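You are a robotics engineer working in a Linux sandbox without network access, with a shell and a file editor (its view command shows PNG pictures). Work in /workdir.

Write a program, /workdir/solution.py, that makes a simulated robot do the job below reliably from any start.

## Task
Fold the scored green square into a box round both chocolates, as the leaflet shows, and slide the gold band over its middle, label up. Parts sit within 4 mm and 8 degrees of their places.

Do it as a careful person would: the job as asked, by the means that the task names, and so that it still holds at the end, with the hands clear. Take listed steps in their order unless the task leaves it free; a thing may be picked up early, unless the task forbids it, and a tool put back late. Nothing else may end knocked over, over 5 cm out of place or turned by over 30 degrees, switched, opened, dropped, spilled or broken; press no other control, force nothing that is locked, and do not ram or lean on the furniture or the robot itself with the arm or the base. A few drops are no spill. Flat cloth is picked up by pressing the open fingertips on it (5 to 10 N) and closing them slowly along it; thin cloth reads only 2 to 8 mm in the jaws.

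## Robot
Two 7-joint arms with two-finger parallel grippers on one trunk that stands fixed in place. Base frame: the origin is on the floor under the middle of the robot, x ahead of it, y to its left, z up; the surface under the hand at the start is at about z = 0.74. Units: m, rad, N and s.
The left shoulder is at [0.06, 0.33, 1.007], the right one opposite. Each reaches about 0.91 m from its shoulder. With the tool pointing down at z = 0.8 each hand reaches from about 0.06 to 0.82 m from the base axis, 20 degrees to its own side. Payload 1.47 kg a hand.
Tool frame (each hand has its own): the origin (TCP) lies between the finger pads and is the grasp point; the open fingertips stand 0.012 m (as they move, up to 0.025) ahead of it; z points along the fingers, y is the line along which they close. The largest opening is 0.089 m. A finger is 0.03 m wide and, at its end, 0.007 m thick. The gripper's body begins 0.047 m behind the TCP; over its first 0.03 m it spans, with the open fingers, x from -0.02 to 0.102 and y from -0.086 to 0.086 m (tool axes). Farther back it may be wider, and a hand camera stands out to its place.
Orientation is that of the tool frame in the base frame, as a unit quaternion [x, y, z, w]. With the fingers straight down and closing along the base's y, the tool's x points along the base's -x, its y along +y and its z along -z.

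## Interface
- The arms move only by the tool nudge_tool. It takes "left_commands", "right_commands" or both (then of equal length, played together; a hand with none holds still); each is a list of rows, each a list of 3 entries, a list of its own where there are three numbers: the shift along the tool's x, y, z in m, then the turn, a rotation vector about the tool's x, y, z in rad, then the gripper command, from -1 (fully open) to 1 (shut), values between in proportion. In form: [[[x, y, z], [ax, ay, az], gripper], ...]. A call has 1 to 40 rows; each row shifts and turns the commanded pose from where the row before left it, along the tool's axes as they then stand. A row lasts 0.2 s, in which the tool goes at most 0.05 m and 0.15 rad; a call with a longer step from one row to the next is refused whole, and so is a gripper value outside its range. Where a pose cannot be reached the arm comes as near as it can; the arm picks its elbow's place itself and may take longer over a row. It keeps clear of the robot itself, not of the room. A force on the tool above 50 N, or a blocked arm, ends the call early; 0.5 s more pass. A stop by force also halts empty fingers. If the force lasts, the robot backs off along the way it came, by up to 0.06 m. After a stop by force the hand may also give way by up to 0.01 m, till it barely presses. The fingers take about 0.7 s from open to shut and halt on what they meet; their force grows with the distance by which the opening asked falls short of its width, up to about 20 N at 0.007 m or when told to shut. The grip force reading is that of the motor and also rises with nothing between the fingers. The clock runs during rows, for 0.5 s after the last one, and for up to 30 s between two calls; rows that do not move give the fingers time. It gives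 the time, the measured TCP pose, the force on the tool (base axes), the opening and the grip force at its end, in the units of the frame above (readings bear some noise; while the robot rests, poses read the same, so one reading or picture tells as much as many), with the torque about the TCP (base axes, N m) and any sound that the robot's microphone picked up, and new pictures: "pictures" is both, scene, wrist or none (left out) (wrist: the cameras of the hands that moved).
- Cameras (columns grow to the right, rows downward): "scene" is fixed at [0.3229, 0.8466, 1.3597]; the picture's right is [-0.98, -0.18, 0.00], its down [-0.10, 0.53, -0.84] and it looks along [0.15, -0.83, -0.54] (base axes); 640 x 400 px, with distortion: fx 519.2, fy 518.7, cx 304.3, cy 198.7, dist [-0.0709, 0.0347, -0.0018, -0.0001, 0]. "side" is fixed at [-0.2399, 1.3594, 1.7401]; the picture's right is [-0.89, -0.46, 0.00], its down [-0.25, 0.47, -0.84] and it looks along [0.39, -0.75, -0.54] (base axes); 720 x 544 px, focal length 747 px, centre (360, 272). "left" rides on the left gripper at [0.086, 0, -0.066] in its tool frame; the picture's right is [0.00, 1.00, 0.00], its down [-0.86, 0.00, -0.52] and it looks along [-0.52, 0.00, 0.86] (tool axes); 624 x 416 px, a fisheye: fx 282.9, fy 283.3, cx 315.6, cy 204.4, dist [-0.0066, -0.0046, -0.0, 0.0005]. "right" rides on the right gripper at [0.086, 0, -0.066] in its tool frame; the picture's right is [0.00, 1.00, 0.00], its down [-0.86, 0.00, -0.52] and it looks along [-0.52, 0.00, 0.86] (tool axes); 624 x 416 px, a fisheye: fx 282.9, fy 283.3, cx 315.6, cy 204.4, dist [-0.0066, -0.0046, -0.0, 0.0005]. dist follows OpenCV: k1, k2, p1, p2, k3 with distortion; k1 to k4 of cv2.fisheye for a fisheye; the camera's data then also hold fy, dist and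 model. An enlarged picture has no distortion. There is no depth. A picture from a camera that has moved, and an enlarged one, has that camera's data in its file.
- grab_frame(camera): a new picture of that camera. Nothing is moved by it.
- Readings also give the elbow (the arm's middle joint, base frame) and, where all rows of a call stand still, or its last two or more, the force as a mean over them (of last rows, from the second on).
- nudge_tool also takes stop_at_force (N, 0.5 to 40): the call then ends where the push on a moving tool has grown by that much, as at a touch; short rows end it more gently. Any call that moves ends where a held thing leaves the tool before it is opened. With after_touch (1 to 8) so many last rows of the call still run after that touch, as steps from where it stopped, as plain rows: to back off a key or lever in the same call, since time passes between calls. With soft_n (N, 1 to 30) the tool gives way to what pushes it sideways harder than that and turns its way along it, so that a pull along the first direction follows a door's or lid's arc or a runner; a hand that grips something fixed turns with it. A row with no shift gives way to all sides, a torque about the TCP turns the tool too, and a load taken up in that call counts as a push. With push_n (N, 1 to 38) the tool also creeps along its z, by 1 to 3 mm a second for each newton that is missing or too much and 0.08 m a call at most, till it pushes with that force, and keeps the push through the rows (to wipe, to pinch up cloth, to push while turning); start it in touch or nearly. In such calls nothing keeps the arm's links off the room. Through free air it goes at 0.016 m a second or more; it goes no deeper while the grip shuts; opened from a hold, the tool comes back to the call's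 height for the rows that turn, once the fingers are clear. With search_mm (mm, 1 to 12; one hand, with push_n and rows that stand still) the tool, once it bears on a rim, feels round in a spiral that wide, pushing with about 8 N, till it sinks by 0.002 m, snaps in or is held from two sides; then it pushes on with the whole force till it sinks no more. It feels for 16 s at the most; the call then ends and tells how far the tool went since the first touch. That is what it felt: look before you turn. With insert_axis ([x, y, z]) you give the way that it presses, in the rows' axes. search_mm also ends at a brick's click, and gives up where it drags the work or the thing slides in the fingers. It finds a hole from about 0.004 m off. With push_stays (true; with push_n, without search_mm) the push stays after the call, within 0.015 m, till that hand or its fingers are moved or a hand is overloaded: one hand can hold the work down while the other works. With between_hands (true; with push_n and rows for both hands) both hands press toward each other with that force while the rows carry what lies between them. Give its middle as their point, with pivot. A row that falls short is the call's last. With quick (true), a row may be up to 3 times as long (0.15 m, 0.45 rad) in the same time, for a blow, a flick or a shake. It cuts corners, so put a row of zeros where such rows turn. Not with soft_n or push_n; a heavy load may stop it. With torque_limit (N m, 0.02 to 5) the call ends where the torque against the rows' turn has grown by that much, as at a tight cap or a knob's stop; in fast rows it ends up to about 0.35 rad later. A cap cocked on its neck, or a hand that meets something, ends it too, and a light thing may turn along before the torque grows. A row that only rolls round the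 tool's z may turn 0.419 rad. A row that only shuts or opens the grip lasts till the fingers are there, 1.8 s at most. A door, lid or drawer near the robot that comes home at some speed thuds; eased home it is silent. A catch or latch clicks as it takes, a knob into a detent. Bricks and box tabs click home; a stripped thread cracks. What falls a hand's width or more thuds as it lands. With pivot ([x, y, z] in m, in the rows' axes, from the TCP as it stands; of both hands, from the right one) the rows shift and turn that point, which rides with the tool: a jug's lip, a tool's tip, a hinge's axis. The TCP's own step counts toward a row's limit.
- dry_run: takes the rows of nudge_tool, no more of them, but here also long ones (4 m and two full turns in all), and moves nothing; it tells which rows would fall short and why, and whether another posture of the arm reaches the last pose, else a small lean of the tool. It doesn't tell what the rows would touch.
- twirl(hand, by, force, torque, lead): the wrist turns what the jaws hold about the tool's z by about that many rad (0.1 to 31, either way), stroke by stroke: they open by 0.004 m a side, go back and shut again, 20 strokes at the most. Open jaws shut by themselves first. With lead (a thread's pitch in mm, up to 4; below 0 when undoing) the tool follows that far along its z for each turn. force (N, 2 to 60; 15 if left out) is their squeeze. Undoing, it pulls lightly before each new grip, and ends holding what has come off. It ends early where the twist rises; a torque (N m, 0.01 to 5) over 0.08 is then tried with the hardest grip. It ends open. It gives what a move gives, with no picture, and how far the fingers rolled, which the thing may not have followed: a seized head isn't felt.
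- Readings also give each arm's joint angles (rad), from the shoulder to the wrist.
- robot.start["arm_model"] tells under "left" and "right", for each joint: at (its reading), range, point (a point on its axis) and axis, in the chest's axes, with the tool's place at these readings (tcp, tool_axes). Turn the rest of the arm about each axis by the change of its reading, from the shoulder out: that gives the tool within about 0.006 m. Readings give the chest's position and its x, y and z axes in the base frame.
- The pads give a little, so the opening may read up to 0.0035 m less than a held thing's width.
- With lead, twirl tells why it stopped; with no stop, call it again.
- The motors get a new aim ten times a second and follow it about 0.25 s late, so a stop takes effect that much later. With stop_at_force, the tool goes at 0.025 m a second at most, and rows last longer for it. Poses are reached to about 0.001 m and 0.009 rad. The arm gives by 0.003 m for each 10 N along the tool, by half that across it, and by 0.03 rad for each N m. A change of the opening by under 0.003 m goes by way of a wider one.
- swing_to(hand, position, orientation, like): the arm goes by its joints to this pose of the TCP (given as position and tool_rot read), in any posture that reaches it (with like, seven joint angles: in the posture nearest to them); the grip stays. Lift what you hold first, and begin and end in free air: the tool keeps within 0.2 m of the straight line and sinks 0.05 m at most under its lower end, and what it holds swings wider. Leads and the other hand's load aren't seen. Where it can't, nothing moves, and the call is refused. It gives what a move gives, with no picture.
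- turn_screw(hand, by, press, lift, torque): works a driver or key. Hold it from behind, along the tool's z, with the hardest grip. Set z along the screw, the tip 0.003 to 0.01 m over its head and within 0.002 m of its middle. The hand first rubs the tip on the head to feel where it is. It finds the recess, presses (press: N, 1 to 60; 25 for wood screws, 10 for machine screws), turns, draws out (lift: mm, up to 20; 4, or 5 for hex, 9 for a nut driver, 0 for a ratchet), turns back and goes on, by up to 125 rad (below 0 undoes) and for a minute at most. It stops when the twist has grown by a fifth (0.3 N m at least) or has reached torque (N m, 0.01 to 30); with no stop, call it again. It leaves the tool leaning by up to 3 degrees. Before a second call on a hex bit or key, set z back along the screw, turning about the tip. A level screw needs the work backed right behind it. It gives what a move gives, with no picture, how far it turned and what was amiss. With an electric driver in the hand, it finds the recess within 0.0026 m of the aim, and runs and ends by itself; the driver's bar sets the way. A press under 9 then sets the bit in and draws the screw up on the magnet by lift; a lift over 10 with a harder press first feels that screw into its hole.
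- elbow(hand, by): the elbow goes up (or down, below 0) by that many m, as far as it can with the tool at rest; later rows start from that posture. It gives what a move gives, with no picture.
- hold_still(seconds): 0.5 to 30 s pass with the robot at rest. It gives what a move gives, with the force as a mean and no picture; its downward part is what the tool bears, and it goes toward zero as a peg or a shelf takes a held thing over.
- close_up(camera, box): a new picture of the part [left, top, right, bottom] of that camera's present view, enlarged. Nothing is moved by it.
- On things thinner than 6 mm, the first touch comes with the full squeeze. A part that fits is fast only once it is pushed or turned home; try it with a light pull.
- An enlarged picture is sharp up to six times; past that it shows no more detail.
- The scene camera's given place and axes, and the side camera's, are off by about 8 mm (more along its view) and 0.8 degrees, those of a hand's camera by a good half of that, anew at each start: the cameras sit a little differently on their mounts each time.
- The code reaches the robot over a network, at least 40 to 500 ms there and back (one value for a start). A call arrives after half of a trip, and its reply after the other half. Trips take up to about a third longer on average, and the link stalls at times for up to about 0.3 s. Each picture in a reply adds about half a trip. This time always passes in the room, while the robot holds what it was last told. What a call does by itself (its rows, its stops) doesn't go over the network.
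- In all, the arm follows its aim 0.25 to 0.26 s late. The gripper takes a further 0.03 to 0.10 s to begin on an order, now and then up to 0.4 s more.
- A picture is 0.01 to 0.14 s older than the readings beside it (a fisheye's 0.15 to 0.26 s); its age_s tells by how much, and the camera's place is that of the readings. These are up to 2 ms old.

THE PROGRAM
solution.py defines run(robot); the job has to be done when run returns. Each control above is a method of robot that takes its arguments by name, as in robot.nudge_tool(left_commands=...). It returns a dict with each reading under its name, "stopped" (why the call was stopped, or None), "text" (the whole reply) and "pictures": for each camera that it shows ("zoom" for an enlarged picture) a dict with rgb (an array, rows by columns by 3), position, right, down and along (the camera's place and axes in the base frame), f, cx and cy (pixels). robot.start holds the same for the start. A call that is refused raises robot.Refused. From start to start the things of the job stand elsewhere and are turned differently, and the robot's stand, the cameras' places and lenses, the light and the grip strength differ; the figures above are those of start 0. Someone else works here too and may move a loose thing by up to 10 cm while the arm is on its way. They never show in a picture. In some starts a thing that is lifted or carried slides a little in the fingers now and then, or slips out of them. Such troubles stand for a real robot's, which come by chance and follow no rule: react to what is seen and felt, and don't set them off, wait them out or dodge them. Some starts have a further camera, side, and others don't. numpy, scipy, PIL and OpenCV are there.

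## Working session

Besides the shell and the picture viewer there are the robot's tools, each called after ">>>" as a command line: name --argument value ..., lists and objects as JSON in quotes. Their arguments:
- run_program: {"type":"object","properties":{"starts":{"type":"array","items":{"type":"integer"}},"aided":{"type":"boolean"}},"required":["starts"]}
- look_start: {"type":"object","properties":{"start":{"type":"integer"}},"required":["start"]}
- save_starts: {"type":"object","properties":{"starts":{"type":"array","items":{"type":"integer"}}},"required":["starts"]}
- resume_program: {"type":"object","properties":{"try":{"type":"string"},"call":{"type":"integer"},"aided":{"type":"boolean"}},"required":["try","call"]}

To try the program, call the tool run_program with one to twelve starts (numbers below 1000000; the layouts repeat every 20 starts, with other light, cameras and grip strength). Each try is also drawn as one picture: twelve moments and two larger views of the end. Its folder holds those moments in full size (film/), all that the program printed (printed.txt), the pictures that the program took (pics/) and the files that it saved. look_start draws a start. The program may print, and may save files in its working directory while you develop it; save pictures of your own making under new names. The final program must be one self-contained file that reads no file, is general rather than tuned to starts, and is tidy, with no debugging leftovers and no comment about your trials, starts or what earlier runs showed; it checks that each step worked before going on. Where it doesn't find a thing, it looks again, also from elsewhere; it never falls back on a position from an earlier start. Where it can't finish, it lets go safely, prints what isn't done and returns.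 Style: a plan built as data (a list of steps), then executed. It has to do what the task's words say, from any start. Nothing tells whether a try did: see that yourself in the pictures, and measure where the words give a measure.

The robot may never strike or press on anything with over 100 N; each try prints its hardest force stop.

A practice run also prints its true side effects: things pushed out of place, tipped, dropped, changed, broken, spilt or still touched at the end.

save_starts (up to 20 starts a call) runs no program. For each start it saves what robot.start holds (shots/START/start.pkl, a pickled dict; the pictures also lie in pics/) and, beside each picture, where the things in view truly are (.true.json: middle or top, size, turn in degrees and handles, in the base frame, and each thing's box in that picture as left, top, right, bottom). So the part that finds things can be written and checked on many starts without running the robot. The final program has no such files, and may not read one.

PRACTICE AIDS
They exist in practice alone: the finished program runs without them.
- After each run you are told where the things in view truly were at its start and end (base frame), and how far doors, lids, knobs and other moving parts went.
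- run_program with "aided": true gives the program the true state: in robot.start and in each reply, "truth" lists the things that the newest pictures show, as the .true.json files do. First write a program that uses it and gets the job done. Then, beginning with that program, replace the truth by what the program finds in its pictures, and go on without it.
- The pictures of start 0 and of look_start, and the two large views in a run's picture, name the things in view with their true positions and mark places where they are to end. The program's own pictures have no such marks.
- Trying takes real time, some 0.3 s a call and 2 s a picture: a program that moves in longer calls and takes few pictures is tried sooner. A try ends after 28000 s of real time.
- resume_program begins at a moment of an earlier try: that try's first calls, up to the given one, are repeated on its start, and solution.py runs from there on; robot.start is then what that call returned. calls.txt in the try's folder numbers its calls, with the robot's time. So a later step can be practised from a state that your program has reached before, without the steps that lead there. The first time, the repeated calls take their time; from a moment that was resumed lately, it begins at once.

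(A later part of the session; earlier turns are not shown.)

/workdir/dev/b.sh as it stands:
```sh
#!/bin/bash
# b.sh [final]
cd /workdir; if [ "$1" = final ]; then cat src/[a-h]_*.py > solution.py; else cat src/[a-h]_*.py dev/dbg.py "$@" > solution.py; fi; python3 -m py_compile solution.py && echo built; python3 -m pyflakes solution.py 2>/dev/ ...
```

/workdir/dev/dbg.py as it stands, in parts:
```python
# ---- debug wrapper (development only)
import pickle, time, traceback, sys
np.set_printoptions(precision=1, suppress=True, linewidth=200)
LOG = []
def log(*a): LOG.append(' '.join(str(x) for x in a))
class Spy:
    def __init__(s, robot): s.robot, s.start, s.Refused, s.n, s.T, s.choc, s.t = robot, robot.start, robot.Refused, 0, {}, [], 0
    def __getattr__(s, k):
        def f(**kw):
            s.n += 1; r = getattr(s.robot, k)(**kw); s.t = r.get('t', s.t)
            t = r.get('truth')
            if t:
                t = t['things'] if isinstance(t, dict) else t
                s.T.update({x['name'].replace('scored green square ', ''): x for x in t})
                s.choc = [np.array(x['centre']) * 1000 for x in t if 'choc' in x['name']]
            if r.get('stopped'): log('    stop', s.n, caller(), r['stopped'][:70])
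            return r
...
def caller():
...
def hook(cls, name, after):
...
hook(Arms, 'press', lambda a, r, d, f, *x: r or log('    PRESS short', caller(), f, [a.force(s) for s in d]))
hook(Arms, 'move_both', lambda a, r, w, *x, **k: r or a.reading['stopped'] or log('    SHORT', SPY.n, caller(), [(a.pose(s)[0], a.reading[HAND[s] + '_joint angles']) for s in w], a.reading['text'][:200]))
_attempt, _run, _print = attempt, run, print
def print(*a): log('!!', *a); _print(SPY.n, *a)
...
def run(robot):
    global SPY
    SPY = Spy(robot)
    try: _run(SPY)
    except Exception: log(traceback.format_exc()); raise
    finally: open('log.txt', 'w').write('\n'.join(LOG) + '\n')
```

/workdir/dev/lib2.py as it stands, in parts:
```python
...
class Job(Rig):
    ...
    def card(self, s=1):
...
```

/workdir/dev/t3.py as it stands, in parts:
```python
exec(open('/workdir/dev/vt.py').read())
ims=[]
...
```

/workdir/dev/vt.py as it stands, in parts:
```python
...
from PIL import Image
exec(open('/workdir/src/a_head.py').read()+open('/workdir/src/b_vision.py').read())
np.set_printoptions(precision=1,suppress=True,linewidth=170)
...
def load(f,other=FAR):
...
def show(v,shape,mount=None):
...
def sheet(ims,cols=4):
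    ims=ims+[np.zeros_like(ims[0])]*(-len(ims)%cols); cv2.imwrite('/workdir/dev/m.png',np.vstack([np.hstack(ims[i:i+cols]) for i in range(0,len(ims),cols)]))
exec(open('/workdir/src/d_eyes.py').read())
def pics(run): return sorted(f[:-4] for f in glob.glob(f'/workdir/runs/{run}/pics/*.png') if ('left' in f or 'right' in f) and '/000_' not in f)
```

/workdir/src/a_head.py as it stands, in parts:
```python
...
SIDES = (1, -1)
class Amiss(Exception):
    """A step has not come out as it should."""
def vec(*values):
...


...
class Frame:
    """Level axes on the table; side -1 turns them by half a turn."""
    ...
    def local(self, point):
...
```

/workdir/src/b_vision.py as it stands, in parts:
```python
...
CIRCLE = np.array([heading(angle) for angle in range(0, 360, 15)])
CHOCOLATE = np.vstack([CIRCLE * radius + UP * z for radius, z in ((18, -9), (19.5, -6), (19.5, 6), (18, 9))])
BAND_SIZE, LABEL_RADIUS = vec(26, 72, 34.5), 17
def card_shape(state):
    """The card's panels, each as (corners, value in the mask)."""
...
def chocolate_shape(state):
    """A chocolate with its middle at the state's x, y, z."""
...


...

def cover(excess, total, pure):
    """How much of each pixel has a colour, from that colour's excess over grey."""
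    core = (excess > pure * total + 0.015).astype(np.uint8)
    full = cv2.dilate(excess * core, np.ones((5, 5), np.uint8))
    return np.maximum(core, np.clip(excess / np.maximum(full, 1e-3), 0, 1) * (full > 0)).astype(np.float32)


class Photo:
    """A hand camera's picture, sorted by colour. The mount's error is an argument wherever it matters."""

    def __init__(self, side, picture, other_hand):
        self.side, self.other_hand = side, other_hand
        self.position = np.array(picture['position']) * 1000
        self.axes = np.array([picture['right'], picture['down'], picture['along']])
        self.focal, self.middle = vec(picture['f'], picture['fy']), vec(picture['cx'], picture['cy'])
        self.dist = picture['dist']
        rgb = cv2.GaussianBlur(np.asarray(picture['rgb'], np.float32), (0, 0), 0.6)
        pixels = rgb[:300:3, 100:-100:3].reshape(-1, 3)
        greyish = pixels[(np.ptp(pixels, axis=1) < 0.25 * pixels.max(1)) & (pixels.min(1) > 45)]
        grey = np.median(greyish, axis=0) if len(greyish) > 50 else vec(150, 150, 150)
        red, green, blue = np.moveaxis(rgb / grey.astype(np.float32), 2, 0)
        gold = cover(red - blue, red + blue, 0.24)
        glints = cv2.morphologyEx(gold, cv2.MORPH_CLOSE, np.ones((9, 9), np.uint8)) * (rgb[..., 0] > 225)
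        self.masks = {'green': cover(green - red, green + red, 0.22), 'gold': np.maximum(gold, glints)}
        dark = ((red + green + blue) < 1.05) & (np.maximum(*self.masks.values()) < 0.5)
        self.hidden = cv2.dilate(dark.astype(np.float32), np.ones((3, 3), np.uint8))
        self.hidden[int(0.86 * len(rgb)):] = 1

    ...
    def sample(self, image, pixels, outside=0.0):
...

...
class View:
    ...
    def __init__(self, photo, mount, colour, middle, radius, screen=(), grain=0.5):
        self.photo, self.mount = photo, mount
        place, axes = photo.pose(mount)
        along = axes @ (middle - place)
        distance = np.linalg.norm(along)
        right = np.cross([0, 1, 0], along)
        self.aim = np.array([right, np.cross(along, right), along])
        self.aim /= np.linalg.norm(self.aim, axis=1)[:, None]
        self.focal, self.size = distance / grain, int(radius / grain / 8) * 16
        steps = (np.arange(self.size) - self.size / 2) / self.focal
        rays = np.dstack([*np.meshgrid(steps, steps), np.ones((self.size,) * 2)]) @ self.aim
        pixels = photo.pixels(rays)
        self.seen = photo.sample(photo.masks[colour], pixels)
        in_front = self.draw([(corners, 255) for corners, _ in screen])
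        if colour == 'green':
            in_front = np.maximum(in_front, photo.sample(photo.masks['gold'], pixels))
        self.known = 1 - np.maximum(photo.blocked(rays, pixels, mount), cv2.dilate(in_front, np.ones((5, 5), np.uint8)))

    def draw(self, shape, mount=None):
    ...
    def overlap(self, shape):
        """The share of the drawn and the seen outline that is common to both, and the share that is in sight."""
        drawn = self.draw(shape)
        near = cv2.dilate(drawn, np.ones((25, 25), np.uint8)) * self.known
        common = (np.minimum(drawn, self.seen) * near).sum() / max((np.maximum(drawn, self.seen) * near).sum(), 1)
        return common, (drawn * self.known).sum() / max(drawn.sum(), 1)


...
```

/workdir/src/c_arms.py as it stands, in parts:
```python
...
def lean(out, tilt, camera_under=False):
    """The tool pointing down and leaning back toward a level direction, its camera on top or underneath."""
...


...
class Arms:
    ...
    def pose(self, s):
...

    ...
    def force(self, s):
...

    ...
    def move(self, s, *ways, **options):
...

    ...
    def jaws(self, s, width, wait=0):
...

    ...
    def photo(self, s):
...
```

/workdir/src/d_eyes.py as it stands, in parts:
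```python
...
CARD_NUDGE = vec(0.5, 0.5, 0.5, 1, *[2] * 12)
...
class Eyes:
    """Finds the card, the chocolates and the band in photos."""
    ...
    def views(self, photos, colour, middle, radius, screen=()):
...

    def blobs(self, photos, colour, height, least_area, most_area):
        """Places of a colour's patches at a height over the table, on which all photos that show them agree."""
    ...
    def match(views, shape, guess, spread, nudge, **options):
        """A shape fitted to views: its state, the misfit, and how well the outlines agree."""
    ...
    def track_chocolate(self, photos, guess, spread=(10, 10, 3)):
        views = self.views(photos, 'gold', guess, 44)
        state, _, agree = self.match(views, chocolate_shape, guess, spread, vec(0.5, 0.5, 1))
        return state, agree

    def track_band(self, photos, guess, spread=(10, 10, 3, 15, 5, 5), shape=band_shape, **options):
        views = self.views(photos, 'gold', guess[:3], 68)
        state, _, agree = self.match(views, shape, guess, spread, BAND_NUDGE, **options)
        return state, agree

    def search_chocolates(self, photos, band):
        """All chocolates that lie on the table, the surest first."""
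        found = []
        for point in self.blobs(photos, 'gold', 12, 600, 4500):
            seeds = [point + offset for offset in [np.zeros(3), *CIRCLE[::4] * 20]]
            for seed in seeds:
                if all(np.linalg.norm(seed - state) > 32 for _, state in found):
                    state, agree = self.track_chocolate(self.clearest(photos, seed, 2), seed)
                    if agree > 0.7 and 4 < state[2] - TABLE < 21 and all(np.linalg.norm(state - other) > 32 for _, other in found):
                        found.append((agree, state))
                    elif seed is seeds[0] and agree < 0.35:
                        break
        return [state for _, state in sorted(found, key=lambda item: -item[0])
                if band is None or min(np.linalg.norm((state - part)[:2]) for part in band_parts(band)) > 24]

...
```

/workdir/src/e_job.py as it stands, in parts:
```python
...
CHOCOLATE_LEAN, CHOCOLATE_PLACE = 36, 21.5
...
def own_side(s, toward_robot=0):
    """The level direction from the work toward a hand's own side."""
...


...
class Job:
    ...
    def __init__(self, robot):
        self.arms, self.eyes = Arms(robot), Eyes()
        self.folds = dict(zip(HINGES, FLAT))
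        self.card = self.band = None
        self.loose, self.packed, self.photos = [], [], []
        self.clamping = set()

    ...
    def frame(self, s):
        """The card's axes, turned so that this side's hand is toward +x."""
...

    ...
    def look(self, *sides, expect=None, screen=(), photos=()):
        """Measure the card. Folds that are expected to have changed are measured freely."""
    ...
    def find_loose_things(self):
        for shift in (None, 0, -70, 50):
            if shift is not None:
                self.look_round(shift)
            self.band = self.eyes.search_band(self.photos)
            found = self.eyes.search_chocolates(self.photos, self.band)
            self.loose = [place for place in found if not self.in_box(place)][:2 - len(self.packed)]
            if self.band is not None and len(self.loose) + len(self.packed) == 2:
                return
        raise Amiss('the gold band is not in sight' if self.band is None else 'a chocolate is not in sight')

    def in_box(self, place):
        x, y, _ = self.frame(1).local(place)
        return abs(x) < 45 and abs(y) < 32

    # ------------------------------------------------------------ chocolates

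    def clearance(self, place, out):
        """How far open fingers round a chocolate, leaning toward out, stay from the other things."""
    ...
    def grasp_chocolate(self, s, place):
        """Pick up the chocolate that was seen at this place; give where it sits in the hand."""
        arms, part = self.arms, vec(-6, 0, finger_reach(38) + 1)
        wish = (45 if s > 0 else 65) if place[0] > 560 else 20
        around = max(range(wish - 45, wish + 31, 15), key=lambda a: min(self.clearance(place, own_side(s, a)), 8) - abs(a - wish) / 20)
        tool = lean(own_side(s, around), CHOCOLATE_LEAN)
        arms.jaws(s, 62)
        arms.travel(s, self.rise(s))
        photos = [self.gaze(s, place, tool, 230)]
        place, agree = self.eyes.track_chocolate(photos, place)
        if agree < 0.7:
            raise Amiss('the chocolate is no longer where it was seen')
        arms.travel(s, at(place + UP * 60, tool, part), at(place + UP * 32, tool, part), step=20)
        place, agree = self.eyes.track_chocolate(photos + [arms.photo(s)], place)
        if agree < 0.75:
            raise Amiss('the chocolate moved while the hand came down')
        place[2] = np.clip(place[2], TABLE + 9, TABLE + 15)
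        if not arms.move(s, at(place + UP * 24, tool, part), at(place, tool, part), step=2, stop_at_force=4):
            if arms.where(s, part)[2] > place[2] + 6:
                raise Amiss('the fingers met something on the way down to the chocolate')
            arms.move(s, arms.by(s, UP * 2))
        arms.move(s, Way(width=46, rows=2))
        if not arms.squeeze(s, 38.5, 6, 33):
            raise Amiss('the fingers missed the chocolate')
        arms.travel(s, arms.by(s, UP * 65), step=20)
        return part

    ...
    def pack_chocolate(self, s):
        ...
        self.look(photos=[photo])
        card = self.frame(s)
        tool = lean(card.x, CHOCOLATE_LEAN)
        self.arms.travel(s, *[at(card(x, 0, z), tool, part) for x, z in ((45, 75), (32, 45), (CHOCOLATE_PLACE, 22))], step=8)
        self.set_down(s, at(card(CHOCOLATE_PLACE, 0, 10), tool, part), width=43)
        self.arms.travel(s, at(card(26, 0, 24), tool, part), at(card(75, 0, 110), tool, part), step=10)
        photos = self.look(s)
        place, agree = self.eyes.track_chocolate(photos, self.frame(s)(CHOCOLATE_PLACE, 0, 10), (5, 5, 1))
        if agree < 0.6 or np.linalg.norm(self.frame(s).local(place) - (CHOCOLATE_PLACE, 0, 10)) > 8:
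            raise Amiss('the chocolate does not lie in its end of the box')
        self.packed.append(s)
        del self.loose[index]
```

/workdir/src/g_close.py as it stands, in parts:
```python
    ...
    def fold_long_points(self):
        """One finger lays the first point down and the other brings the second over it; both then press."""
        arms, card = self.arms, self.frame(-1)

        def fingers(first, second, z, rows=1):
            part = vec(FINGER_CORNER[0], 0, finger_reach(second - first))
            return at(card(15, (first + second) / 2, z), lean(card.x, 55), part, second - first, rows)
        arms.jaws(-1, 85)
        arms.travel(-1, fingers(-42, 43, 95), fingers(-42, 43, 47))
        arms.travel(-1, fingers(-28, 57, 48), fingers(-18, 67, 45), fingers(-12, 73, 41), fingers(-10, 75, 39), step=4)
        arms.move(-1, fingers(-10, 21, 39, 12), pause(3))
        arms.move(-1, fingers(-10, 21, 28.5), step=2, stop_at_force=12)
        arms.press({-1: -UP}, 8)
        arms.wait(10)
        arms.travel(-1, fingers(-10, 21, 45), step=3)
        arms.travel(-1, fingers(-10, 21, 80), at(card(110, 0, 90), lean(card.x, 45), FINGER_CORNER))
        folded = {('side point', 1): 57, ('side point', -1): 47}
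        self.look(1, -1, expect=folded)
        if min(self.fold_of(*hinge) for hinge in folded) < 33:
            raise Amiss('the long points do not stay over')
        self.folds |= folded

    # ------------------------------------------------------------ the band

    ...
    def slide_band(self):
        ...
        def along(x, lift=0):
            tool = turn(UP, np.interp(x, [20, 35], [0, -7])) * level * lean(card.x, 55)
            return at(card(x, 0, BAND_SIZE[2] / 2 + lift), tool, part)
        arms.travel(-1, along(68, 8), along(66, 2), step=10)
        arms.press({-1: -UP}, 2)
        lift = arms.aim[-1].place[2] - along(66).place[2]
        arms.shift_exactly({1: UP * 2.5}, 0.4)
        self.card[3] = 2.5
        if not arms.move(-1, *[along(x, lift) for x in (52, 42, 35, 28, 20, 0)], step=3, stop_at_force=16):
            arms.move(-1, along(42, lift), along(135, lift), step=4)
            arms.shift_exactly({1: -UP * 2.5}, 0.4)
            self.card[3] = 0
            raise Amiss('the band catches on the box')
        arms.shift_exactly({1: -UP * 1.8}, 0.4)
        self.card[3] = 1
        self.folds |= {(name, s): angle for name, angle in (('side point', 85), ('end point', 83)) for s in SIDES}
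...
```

```bash
cd /workdir; python3 - <<'E'
p='dev/dbg.py'; s=open(p).read()
s=s.replace("            if r.get('stopped'): log(","""            if 'left_elbow' in r and k != 'grab_frame' and k != 'hold_still':
                ELB.append(f"{s.n} {caller()[:30]:30s} " + ' '.join(f"{h[0]} {np.round(np.array(r[h + '_position']) * 1000).astype(int).tolist()} e{np.round(np.array(r[h + '_elbow']) * 1000).astype(int).tolist()} q{np.round(r[h + '_joint angles'], 1).tolist()}" for h in ('left', 'right')).replace(', ', ','))
            if r.get('stopped'): log(""")
s=s.replace("LOG = []","LOG, ELB, REC = [], [], []")
s=s.replace("_attempt, _run, _print =","""def tag(a, r, s): r.call = SPY.n
hook(Arms, 'photo', tag)
def rec(name):
    def after(e, r, photos, *a, **k):
        if caller().count('search') < (2 if 'search' in name else 1):
            REC.append(dict(n=SPY.n, name=name, photos=[(p.call, p.other_hand) for p in photos], args=[x for x in a if not callable(x)], mount=dict(e.mount), r=r, T=dict(SPY.T), choc=SPY.choc))
    hook(Eyes, name, after)
for nm in ('track_card', 'track_chocolate', 'track_band', 'search_card', 'search_chocolates', 'search_band'): rec(nm)
_attempt, _run, _print =""")
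s=s.replace("    finally: open('log.txt', 'w').write('\\n'.join(LOG) + '\\n')","    finally:\n        open('log.txt', 'w').write('\\n'.join(LOG) + '\\n'); open('elbows.txt', 'w').write('\\n'.join(ELB) + '\\n'); pickle.dump(REC, open('rec.pkl', 'wb'))")
s=s.replace("a.reading['text'][:200]","''")
open(p,'w').write(s)
open('dev/vt.py','a').write('''
import pickle
def bycall(run):
    calls=[int(l.split()[0]) for l in open(f'/workdir/runs/{run}/calls.txt') if 'grab' in l]
    return dict(zip(calls,pics(run)))
def recs(run): return pickle.load(open(f'/workdir/runs/{run}/rec.pkl','rb'))
def replay(run,n,name=None):
    r=[r for r in recs(run) if r['n']==n and (name is None or r['name']==name)][0]; B=bycall(run)
    e=Eyes(); e.mount=r['mount']; return e,[load(B[c],o) for c,o in r['photos']],r
''')
E
cat > dev/t1.py <<'E'
exec(open('/workdir/dev/vt.py').read())
B=bycall('030_start4'); p=load(B[310]); e=Eyes()
g=vec(416.1,308.3,103.1,0,80,81,79,81,39,41,17,16,72,72,0,3)
v=e.views([p],'green',vec(*g[:2],755),125)
st,m,ag=e.match(v,card_shape,g,[8,8,6,0]+[3]*12,CARD_NUDGE); print(st,ag,v[0].overlap(card_shape(st)))
sheet([show(v[0],card_shape(st)),cv2.resize(p.rgb[:,104:520,::-1],(400,400))],2)
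E
python3 dev/t1.py
```

```text
[415.6 316.6 102.6   0.   76.2  78.2  74.4  75.   34.3  29.5  12.   17.3  66.9  66.4   3.3   7.7] 0.8473332 (np.float32(0.8473332), np.float32(0.8323397))
```

View /workdir/dev/m.png

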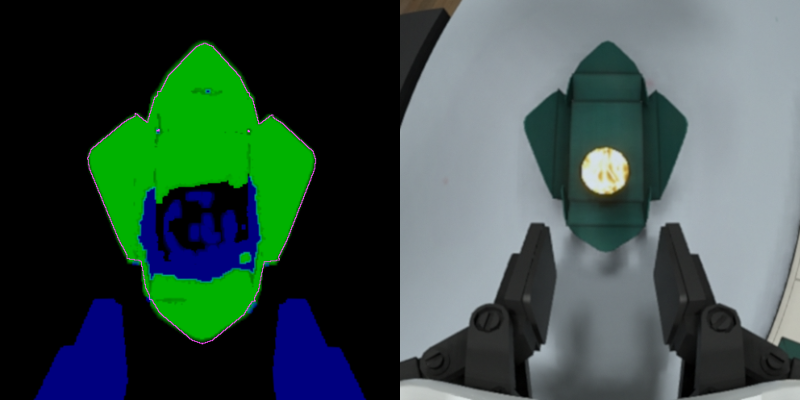

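```bash
cd /workdir; cat > dev/t1.py <<'E'
exec(open('/workdir/dev/vt.py').read())
B=bycall('030_start4'); p=load(B[310])
for y in (60,100,135,146,150,170,190,200,206,212,230): print(y,[p.rgb[y,x].tolist() for x in (230,285,298,315,335)])
ims=[]
for c in (297,304,310,326,329):
    p=load(B[c]); 
    ims+= [cv2.resize(p.rgb[30:330,160:460,::-1],(300,300)), cv2.resize((np.dstack([p.hidden*.5,p.masks['green']*.7,p.masks['gold']])[30:330,160:460]*255).astype(np.uint8),(300,300))]
sheet(ims[::2]+ims[1::2],5)
E
python3 dev/t1.py
```

```text
60 [[147, 156, 163], [131, 142, 146], [29, 59, 55], [29, 63, 58], [29, 63, 58]]
100 [[155, 165, 171], [27, 45, 41], [30, 63, 59], [33, 68, 63], [33, 66, 60]]
135 [[151, 161, 167], [39, 73, 68], [39, 80, 74], [40, 81, 75], [44, 80, 74]]
146 [[153, 163, 169], [40, 74, 69], [45, 78, 71], [49, 80, 71], [51, 83, 73]]
150 [[154, 163, 169], [45, 79, 71], [48, 78, 70], [57, 81, 69], [52, 81, 71]]
170 [[155, 165, 171], [46, 71, 62], [213, 218, 156], [212, 223, 213], [214, 221, 195]]
190 [[154, 165, 171], [46, 67, 58], [210, 216, 212], [213, 224, 220], [215, 223, 216]]
200 [[153, 164, 170], [41, 64, 56], [52, 60, 46], [204, 204, 178], [43, 50, 38]]
206 [[155, 165, 171], [39, 56, 52], [47, 61, 52], [47, 49, 32], [35, 45, 38]]
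212 [[158, 168, 174], [39, 63, 59], [38, 60, 54], [30, 35, 26], [29, 43, 38]]
230 [[162, 173, 181], [40, 75, 67], [42, 78, 73], [33, 65, 59], [28, 57, 52]]
```

View /workdir/dev/m.png

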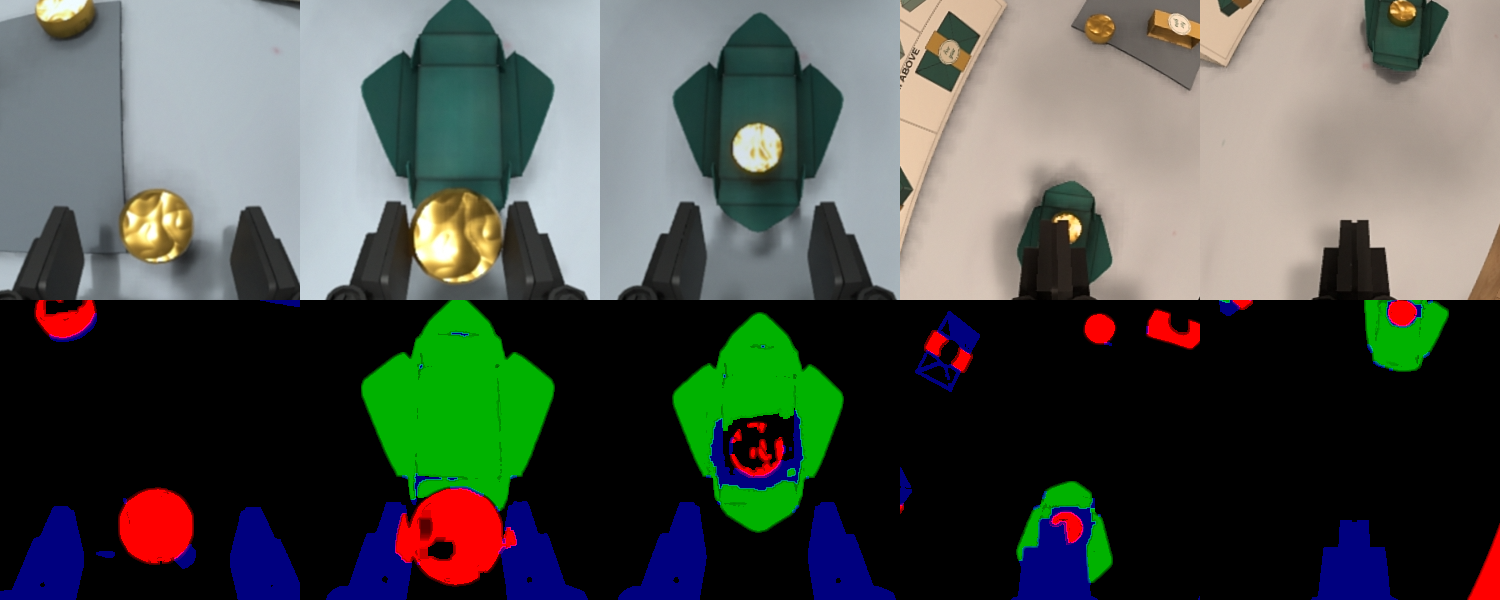

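```bash
cd /workdir; python3 - <<'E'
p='src/b_vision.py'; s=open(p).read()
old=s[s.index("        gold = cover(red - blue"):s.index("        self.hidden = cv2.dilate")]
new='''        gold = cover(red - blue, red + blue, 0.24)
        foil = with_glints(gold * (red > 0.3), red)
        glow = grown((foil > 0.5).astype(np.uint8), 45)
        self.masks = {'green': cover(green - red, green + red, 0.22 - 0.15 * glow), 'gold': gold, 'foil': foil}
        dark = (red + green + blue < 1.05) & (np.maximum(gold, self.masks['green']) < 0.5)
'''
s=s.replace(old,new)
s=s.replace("cv2.dilate(dark.astype(np.float32), np.ones((3, 3), np.uint8))","grown(dark.astype(np.float32), 3)")
s=s.replace("cv2.dilate(excess * core, np.ones((5, 5), np.uint8))","grown(excess * core, 5)")
s=s.replace("cv2.dilate(in_front, np.ones((5, 5), np.uint8))","grown(in_front, 5)").replace("cv2.dilate(drawn, np.ones((25, 25), np.uint8))","grown(drawn, 25)")
s=s.replace("photo.sample(photo.masks['gold'], pixels))","photo.sample(np.maximum(photo.masks['gold'], photo.masks['foil']), pixels))")
s=s.replace('''def cover(''','''def grown(image, size):
    return cv2.dilate(image, np.ones((size, size), np.uint8))


def cover(''')
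s=s.replace('''class Photo:''','''def with_glints(gold, light):
    """The gold together with its highlights, which are too bright to have a colour."""
    core = (gold > 0.5).astype(np.uint8)
    bright = light > max(0.88 * light.max(), 1.08)
    between = cv2.morphologyEx(core, cv2.MORPH_CLOSE, cv2.getStructuringElement(cv2.MORPH_ELLIPSE, (31, 31))) > 0
    count, patches = cv2.connectedComponents(((core > 0) | (bright & between)).astype(np.uint8))
    foil = np.zeros_like(core)
    for patch in np.unique(patches[bright & between]):
        outlines, _ = cv2.findContours((patches == patch).astype(np.uint8), cv2.RETR_EXTERNAL, cv2.CHAIN_APPROX_SIMPLE)
        cv2.fillPoly(foil, outlines, 1)
    return np.maximum(gold, cv2.erode(foil, np.ones((3, 3), np.uint8)) | (bright & between)).astype(np.float32)


class Photo:''').replace("    count, patches =","    _, patches =")
s=s.replace("((18, -9), (19.5, -6), (19.5, 6), (18, 9))","((19, -9), (19.7, -7), (19.7, 7), (19, 9))")
open(p,'w').write(s)
p='src/d_eyes.py'; s=open(p).read()
s=s.replace("self.views(photos, 'gold', guess, 44)","self.views(photos, 'foil', guess, 44)").replace("self.blobs(photos, 'gold', 12, 600","self.blobs(photos, 'foil', 12, 600")
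open(p,'w').write(s)
E
cat > dev/t1.py <<'E'
exec(open('/workdir/dev/vt.py').read())
ims=[]
for run,cs in (('030_start4',(297,304,310,329)),('030_start9',(387,389))):
  B=bycall(run)
  for c in cs:
    t=time.time(); p=load(B[c]); print(time.time()-t)
    ims+= [cv2.resize(p.rgb[0:340,140:480,::-1],(260,260)), cv2.resize((np.dstack([p.hidden*.5,p.masks['green']*.7,p.masks['foil']])[0:340,140:480]*255).astype(np.uint8),(260,260))]
sheet(ims[::2]+ims[1::2],6)
E
python3 dev/t1.py
```

```text
0.11860132217407227
0.40816164016723633
0.09041023254394531
0.1092061996459961
0.303330659866333
0.10903286933898926
```

View /workdir/dev/m.png

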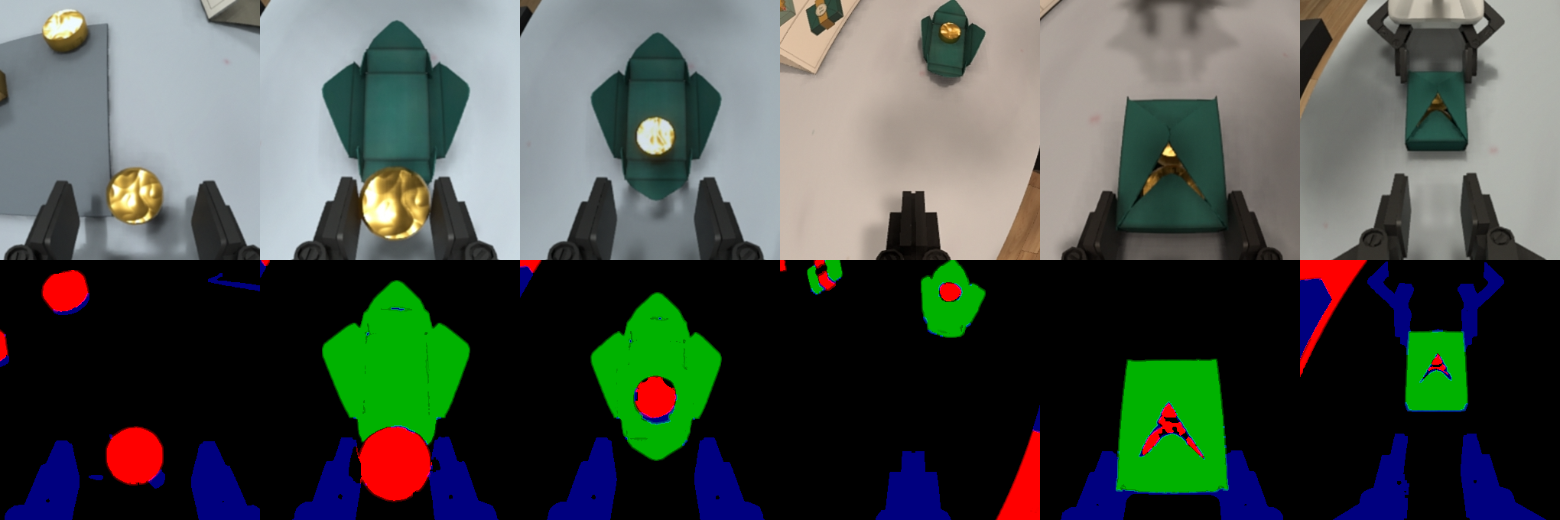

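```bash
cd /workdir; python3 - <<'E'
p='src/d_eyes.py'; s=open(p).read()
s=s.replace('''    def track_band(''','''    def bare_share(self, photo, place):
        """How much of a chocolate that is known to lie at a place shows in a photo."""
        view, = self.views([photo], 'foil', place, 44)
        drawn = view.draw(chocolate_shape(place))
        return (drawn * view.seen).sum() / drawn.sum()

    def track_band(''')
open(p,'w').write(s)
E
cat > dev/t1.py <<'E'
exec(open('/workdir/dev/vt.py').read())
e=Eyes()
for run,cs,F in (('030_start9',range(368,406),Frame(415.8,307.8,103.8)),('029_start9',range(368,396),Frame(414.7,305.2,105.4))):
  B=bycall(run)
  for c in cs:
    if c in B:
      p=load(B[c]); print(run,c,p.side,[round(float(e.bare_share(p,F(s*21.5,0,10))),2) for s in (p.side,-p.side)])
E
python3 dev/t1.py
```

```text
030_start9 368 1 [0.28, 0.55]
030_start9 370 -1 [0.1, 0.65]
030_start9 374 1 [0.26, 0.58]
030_start9 376 -1 [0.04, 0.72]
030_start9 387 1 [0.15, 0.06]
030_start9 389 -1 [0.0, 0.13]
030_start9 403 1 [0.09, 0.02]
030_start9 405 -1 [0.0, 0.05]
029_start9 370 1 [0.23, 0.55]
029_start9 372 -1 [0.16, 0.6]
029_start9 376 1 [0.23, 0.56]
029_start9 378 -1 [0.05, 0.68]
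029_start9 392 1 [0.07, 0.02]
029_start9 394 -1 [0.0, 0.06]
```

```bash
cd /workdir; python3 - <<'E'
p='src/g_close.py'; s=open(p).read()
old=s[s.index("        folded = {('side point', 1): 57"):s.index("    # ------------------------------------------------------------ the band")]
new='''        folded = {('side point', 1): 55, ('side point', -1): 47}
        photos = self.look(1, -1, expect=folded)
        if np.mean([self.eyes.bare_share(photo, self.frame(-photo.side)(CHOCOLATE_PLACE, 0, 10)) for photo in photos]) > 0.2:
            raise Amiss('the long points do not stay over the chocolates')
        self.folds |= folded

'''
s=s.replace(old,new)
s=s.replace("        if not arms.move(-1, *[along(x, lift) for x in (52, 42, 35, 28, 20, 0)], step=3, stop_at_force=16):",
"        if not all(arms.move(-1, along(x, lift), step=3, stop_at_force=16) and arms.force(-1) @ card.x < 24\n                   for x in (52, 42, 35, 28, 20, 10, 0)):")
open(p,'w').write(s)
p='src/e_job.py'; s=open(p).read()
old=s[s.index("            found = self.eyes.search_chocolates(self.photos, self.band)"):s.index("            if self.band is not None and len(self.loose)")]
new='''            found = self.eyes.search_chocolates(self.photos, self.band)
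            self.packed |= {s for s in SIDES for place in found if self.in_its_end(place, s)}
            self.loose = [place for place in found if not any(self.in_its_end(place, s) for s in SIDES)][:2 - len(self.packed)]
'''
s=s.replace(old,new)
s=s.replace('''        return abs(x) < 45 and abs(y) < 32
''','''        return abs(x) < 45 and abs(y) < 32

    def in_its_end(self, place, s):
        return np.linalg.norm(self.frame(s).local(place)[:2] - (CHOCOLATE_PLACE, 0)) < 6
''')
s=s.replace("        self.loose, self.packed, self.photos = [], [], []\n        self.clamping = set()","        self.loose, self.photos = [], []\n        self.packed, self.clamping = set(), set()")
s=s.replace("        if agree < 0.6 or np.linalg.norm(self.frame(s).local(place) - (CHOCOLATE_PLACE, 0, 10)) > 8:","        if agree < 0.6 or not self.in_its_end(place, s):").replace("self.packed.append(s)","self.packed.add(s)")
s=s.replace('''        tool = lean(own_side(s, around), CHOCOLATE_LEAN)
        arms.jaws(s, 62)
''','''        tool = lean(self.frame(s).x if self.in_box(place) else own_side(s, around), CHOCOLATE_LEAN)
        arms.jaws(s, 46 if self.in_box(place) else 62)
''')
open(p,'w').write(s)
p='dev/dbg.py'; s=open(p).read()
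s=s.replace("_attempt, _run, _print =","""hook(Arms, 'move_both', lambda a, r, w, *x, **k: '<genexpr><slide' in caller() and log('    slide', a.pose(-1)[0], a.force(-1), 'left', a.pose(1)[0], a.force(1)))
hook(Eyes, 'bare_share', lambda e, r, *a: log('    bare %.2f' % r))
_attempt, _run, _print =""")
open(p,'w').write(s)
E
dev/b.sh
```

```text
built
```

>>> run_program --starts '[4,12,8]' --aided true

```text
start 4: the program ran to its end; ended at 1103 s after 599 calls; force stops 0; side effects: none; picture: runs/031_start4/film.png
truly, at the start (base frame, m): scored green square middle [0.31, 0.282, 0.741], turned 45.0 degrees; gold paper band middle [0.389, 0.07, 0.762], turned -9.0 degrees; round chocolate middle [0.346, 0.169, 0.749], turned -161.0 degrees; round chocolate middle [0.505, -0.127, 0.752], turned 39.0 degrees; swap trimmings board middle [0.402, -0.045, 0.743], turned -97.0 degrees; scored green square right point middle [0.367, 0.34, 0.749], turned to 16.0 degrees (shut 90.0, open 0.0); scored green square right front tab middle [0.376, 0.295, 0.746], turned to 22.0 degrees (shut 90.0, open 0.0); scored green square right wall middle [0.35, 0.323, 0.743], turned to 8.9 degrees (shut 90.0, open 0.0); scored green square front point middle [0.362, 0.231, 0.751], turned to 16.0 degrees (shut 86.0, open 0.0); scored green square right back tab middle [0.321, 0.349, 0.746], turned to 22.0 degrees (shut 90.0, open 0.0); scored green square front wall middle [0.342, 0.25, 0.743], turned to 9.0 degrees (shut 90.0, open 0.0); scored green square back wall middle [0.277, 0.314, 0.743], turned to 9.0 degrees (shut 90.0, open 0.0); scored green square back point middle [0.258, 0.334, 0.751], turned to 16.0 degrees (shut 90.0, open 0.0); scored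 green square left front tab middle [0.298, 0.216, 0.746], turned to 22.0 degrees (shut 90.0, open 0.0); scored green square left wall middle [0.269, 0.241, 0.743], turned to 8.9 degrees (shut 90.0, open 0.0); scored green square left back tab middle [0.243, 0.27, 0.746], turned to 22.0 degrees (shut 90.0, open 0.0)
truly, at the end (base frame, m): scored green square middle [0.412, 0.312, 0.74], turned 99.0 degrees; gold paper band middle [0.428, 0.183, 0.758], turned 92.0 degrees; round chocolate middle [0.409, 0.329, 0.75], turned -167.0 degrees; round chocolate middle [0.414, 0.29, 0.75], turned 57.0 degrees; scored green square left point middle [0.42, 0.259, 0.772], turned to 64.1 degrees (shut 90.0, open 0.0); swap trimmings board middle [0.402, -0.045, 0.743], turned -97.0 degrees; scored green square left wall middle [0.42, 0.26, 0.751], turned to 55.5 degrees (shut 90.0, open 0.0); scored green square left back tab middle [0.388, 0.264, 0.755], turned to 81.7 degrees (shut 90.0, open 0.0); scored green square left front tab middle [0.45, 0.273, 0.754], turned to 79.8 degrees (shut 90.0, open 0.0); scored green square back point middle [0.382, 0.308, 0.779], turned to 52.6 degrees (shut 90.0, open 0.0); scored green square right point middle [0.404, 0.366, 0.772], turned to 65.3 degrees (shut 90.0, open 0.0); scored green square front point middle [0.446, 0.317, 0.78], turned to 46.8 degrees (shut 86.0, open 0.0); scored green square back wall middle [0.377, 0.307, 0.754], turned to 74.2 degrees (shut 90.0, open 0.0); scored green square front wall middle [0.448, 0.318, 0.754], turned to 71.4 degrees (shut 90.0, open 0.0); scored green square right wall middle [0.404, 0.364, 0.751], turned to 55.5 degrees (shut 90.0, open 0.0); scored green square right back tab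 middle [0.374, 0.351, 0.754], turned to 80.2 degrees (shut 90.0, open 0.0)
truly, parts that move: scored green square right point turns from 90 (shut) to 0 (open) degrees: 16 at the start, 16 to 111.5 on the way, 65.3 at the end; scored green square right front tab turns from 90 (shut) to 0 (open) degrees: 22 at the start, 22 to 139.8 on the way, 80.3 at the end; scored green square right wall turns from 90 (shut) to 0 (open) degrees: 8.9 at the start, 4.5 to 96.1 on the way, 55.5 at the end; scored green square front point turns from 86 (shut) to 0 (open) degrees: 16 at the start, -8.2 to 87.7 on the way, 46.8 at the end; scored green square right back tab turns from 90 (shut) to 0 (open) degrees: 22 at the start, 22 to 144.2 on the way, 80.2 at the end; scored green square front wall turns from 90 (shut) to 0 (open) degrees: 9 at the start, 1.8 to 130 on the way, 71.4 at the end; scored green square back wall turns from 90 (shut) to 0 (open) degrees: 9 at the start, 1.7 to 134 on the way, 74.2 at the end; scored green square back point turns from 90 (shut) to 0 (open) degrees: 16 at the start, -10.3 to 90.2 on the way, 52.6 at the end
466 slide the band on: the band catches on the box
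507 slide the band on: the band catches on the box
549 slide the band on: the band catches on the box
592 slide the band on: the band catches on the box
599 Not done: slide the band on; let go of the box; square the ends and check the box

start 12: the program ran to its end; ended at 1091 s after 600 calls; force stops 0; side effects: none; picture: runs/031_start12/film.png
truly, at the start (base frame, m): scored green square middle [0.469, 0.272, 0.741], turned 178.0 degrees; gold paper band middle [0.385, 0.052, 0.763], turned 134.0 degrees; round chocolate middle [0.397, -0.116, 0.755], turned -151.0 degrees; round chocolate middle [0.509, 0.139, 0.749], turned -58.0 degrees; swap trimmings board middle [0.425, -0.05, 0.743], turned -96.0 degrees; scored green square right point middle [0.388, 0.275, 0.749], turned to 16.0 degrees (shut 90.0, open 0.0); scored green square right front tab middle [0.415, 0.312, 0.746], turned to 22.0 degrees (shut 90.0, open 0.0); scored green square right wall middle [0.411, 0.274, 0.743], turned to 8.9 degrees (shut 90.0, open 0.0); scored green square right back tab middle [0.412, 0.235, 0.746], turned to 22.0 degrees (shut 90.0, open 0.0); scored green square back point middle [0.466, 0.199, 0.751], turned to 16.0 degrees (shut 90.0, open 0.0); scored green square front point middle [0.472, 0.344, 0.751], turned to 16.0 degrees (shut 86.0, open 0.0); scored green square front wall middle [0.471, 0.317, 0.743], turned to 9.0 degrees (shut 90.0, open 0.0); scored green square back wall middle [0.467, 0.226, 0.743], turned to 9.0 degrees (shut 90.0, open 0.0); scored green square left front tab middle [0.526, 0.308, 0.746], turned to 22.0 degrees (shut 90.0, open 0.0); scored green square left back tab middle [0.523, 0.231, 0.746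], turned to 22.0 degrees (shut 90.0, open 0.0); scored green square left wall middle [0.527, 0.269, 0.743], turned to 8.9 degrees (shut 90.0, open 0.0)
truly, at the end (base frame, m): scored green square middle [0.419, 0.311, 0.74], turned 103.0 degrees; gold paper band middle [0.448, 0.186, 0.758], turned 97.0 degrees; round chocolate middle [0.424, 0.289, 0.75], turned -130.0 degrees; round chocolate middle [0.413, 0.327, 0.75], turned -76.0 degrees; scored green square left point middle [0.432, 0.259, 0.772], turned to 65.0 degrees (shut 90.0, open 0.0); scored green square left wall middle [0.431, 0.26, 0.751], turned to 55.7 degrees (shut 90.0, open 0.0); swap trimmings board middle [0.425, -0.05, 0.743], turned -96.0 degrees; scored green square left back tab middle [0.398, 0.261, 0.754], turned to 80.4 degrees (shut 90.0, open 0.0); scored green square left front tab middle [0.461, 0.275, 0.754], turned to 79.2 degrees (shut 90.0, open 0.0); scored green square right point middle [0.407, 0.364, 0.772], turned to 63.6 degrees (shut 90.0, open 0.0); scored green square back point middle [0.389, 0.304, 0.779], turned to 52.5 degrees (shut 90.0, open 0.0); scored green square front point middle [0.453, 0.319, 0.78], turned to 46.6 degrees (shut 86.0, open 0.0); scored green square back wall middle [0.384, 0.303, 0.754], turned to 73.6 degrees (shut 90.0, open 0.0); scored green square front wall middle [0.455, 0.319, 0.754], turned to 70.9 degrees (shut 90.0, open 0.0); scored green square right wall middle [0.408, 0.362, 0.751], turned to 55.1 degrees (shut 90.0, open 0.0); scored green square right back tab middle [0.378, 0.347, 0.754], turned to 81.1 degrees (shut 90.0, open 0.0)
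truly, parts that move: scored green square right point turns from 90 (shut) to 0 (open) degrees: 16 at the start, 16 to 108.7 on the way, 63.6 at the end; scored green square right front tab turns from 90 (shut) to 0 (open) degrees: 22 at the start, 22 to 138.9 on the way, 78.4 at the end; scored green square right wall turns from 90 (shut) to 0 (open) degrees: 8.9 at the start, 0.1 to 96.6 on the way, 55.1 at the end; scored green square right back tab turns from 90 (shut) to 0 (open) degrees: 22 at the start, 22 to 143.1 on the way, 81.1 at the end; scored green square back point turns from 90 (shut) to 0 (open) degrees: 16 at the start, -2.8 to 89.9 on the way, 52.5 at the end; scored green square front point turns from 86 (shut) to 0 (open) degrees: 16 at the start, 0.5 to 87.5 on the way, 46.6 at the end; scored green square front wall turns from 90 (shut) to 0 (open) degrees: 9 at the start, 0.1 to 129 on the way, 70.9 at the end; scored green square back wall turns from 90 (shut) to 0 (open) degrees: 9 at the start, 0 to 132.9 on the way, 73.6 at the end
460 slide the band on: the band catches on the box
505 slide the band on: the band catches on the box
546 slide the band on: the band catches on the box
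593 slide the band on: the band catches on the box
600 Not done: slide the band on; let go of the box; square the ends and check the box

start 8: the program ran to its end; ended at 50 s after 36 calls; force stops 2, the hardest at 50 N; side effects: none; picture: runs/031_start8/film.png
truly, at the start (base frame, m): scored green square middle [0.493, 0.22, 0.741], turned -122.0 degrees; gold paper band middle [0.605, 0.116, 0.761], turned -39.0 degrees; round chocolate middle [0.445, 0.052, 0.755], turned 18.0 degrees; round chocolate middle [0.596, 0.371, 0.749], turned 99.0 degrees; scored green square left point middle [0.536, 0.289, 0.749], turned to 16.0 degrees (shut 90.0, open 0.0); scored green square left front tab middle [0.489, 0.288, 0.746], turned to 22.0 degrees (shut 90.0, open 0.0); scored green square left wall middle [0.523, 0.269, 0.743], turned to 8.9 degrees (shut 90.0, open 0.0); swap trimmings board middle [0.488, 0.026, 0.743], turned -105.0 degrees; scored green square front point middle [0.431, 0.259, 0.751], turned to 16.0 degrees (shut 86.0, open 0.0); scored green square left back tab middle [0.555, 0.247, 0.746], turned to 22.0 degrees (shut 90.0, open 0.0); scored green square front wall middle [0.454, 0.244, 0.743], turned to 9.0 degrees (shut 90.0, open 0.0); scored green square right point middle [0.45, 0.151, 0.749], turned to 16.0 degrees (shut 90.0, open 0.0); scored green square right back tab middle [0.496, 0.153, 0.746], turned to 22.0 degrees (shut 90.0, open 0.0); scored green square back wall middle [0.532, 0.196, 0.743], turned to 9.0 degrees (shut 90.0, open 0.0); scored green square right front tab middle [0.431, 0.193, 0.746], turned to 22.0 degrees (shut 90.0, open 0.0); scored green square back point middle [0.555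, 0.182, 0.751], turned to 16.0 degrees (shut 90.0, open 0.0)
truly, at the end (base frame, m): scored green square middle [0.493, 0.22, 0.741], turned -122.0 degrees; gold paper band middle [0.605, 0.116, 0.761], turned -39.0 degrees; round chocolate middle [0.445, 0.052, 0.755], turned 18.0 degrees; round chocolate middle [0.596, 0.371, 0.749], turned 99.0 degrees; scored green square left front tab middle [0.489, 0.288, 0.746], turned to 22.0 degrees (shut 90.0, open 0.0); scored green square front point middle [0.431, 0.259, 0.751], turned to 16.0 degrees (shut 86.0, open 0.0); scored green square left point middle [0.536, 0.289, 0.749], turned to 16.0 degrees (shut 90.0, open 0.0); scored green square left wall middle [0.523, 0.269, 0.743], turned to 8.9 degrees (shut 90.0, open 0.0); scored green square front wall middle [0.454, 0.244, 0.743], turned to 9.0 degrees (shut 90.0, open 0.0); swap trimmings board middle [0.488, 0.026, 0.743], turned -105.0 degrees; scored green square left back tab middle [0.555, 0.247, 0.746], turned to 22.0 degrees (shut 90.0, open 0.0); scored green square right front tab middle [0.431, 0.193, 0.746], turned to 22.0 degrees (shut 90.0, open 0.0)
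truly, parts that move: scored green square left point turns from 90 (shut) to 0 (open) degrees: 16 at the start, 16 to 16 on the way, 16 at the end; scored green square left front tab turns from 90 (shut) to 0 (open) degrees: 22 at the start, 22 to 22 on the way, 22 at the end; scored green square left wall turns from 90 (shut) to 0 (open) degrees: 8.9 at the start, 8.9 to 8.9 on the way, 8.9 at the end; scored green square front point turns from 86 (shut) to 0 (open) degrees: 16 at the start, 16 to 16 on the way, 16 at the end; scored green square left back tab turns from 90 (shut) to 0 (open) degrees: 22 at the start, 22 to 22 on the way, 22 at the end; scored green square front wall turns from 90 (shut) to 0 (open) degrees: 9 at the start, 9 to 9 on the way, 9 at the end; scored green square right point turns from 90 (shut) to 0 (open) degrees: 16 at the start, 16 to 16 on the way, 16 at the end; scored green square right back tab turns from 90 (shut) to 0 (open) degrees: 22 at the start, 22 to 22 on the way, 22 at the end
9 find the green square: the right hand did not get through (stopped in row 7 (right hand): the force on the tool passed its limit at 50 N (the readings are from after the stop); the commanded pose is now the measured one)
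18 find the green square: the right hand did not get through (stopped in row 7 (right hand): the arm was blocked; the commanded pose is now the measured one)
27 find the green square: the right hand did not get through (stopped in row 7 (right hand): the arm was blocked (forearm on something outside); the commanded pose is now the measured one)
36 find the green square: the right hand did not get through (stopped in row 7 (right hand): the force on the tool passed its limit at 50 N (the readings are from after the stop); the commanded pose is now the measured one)
36 Not done: find the green square; true the right camera; true the left camera; find the chocolates and the band; clear the work place; bring the card to the work place; fold the left tabs; fold the right tabs; raise the right short wall; raise the left short wall; raise the far long wall; raise the near long wall; lay in the first chocolate; lay in the second chocolate; fold in the left short point; fold in the right short point; fold over the long points; slide the band on; let go of the box; square the ends and check the box
```

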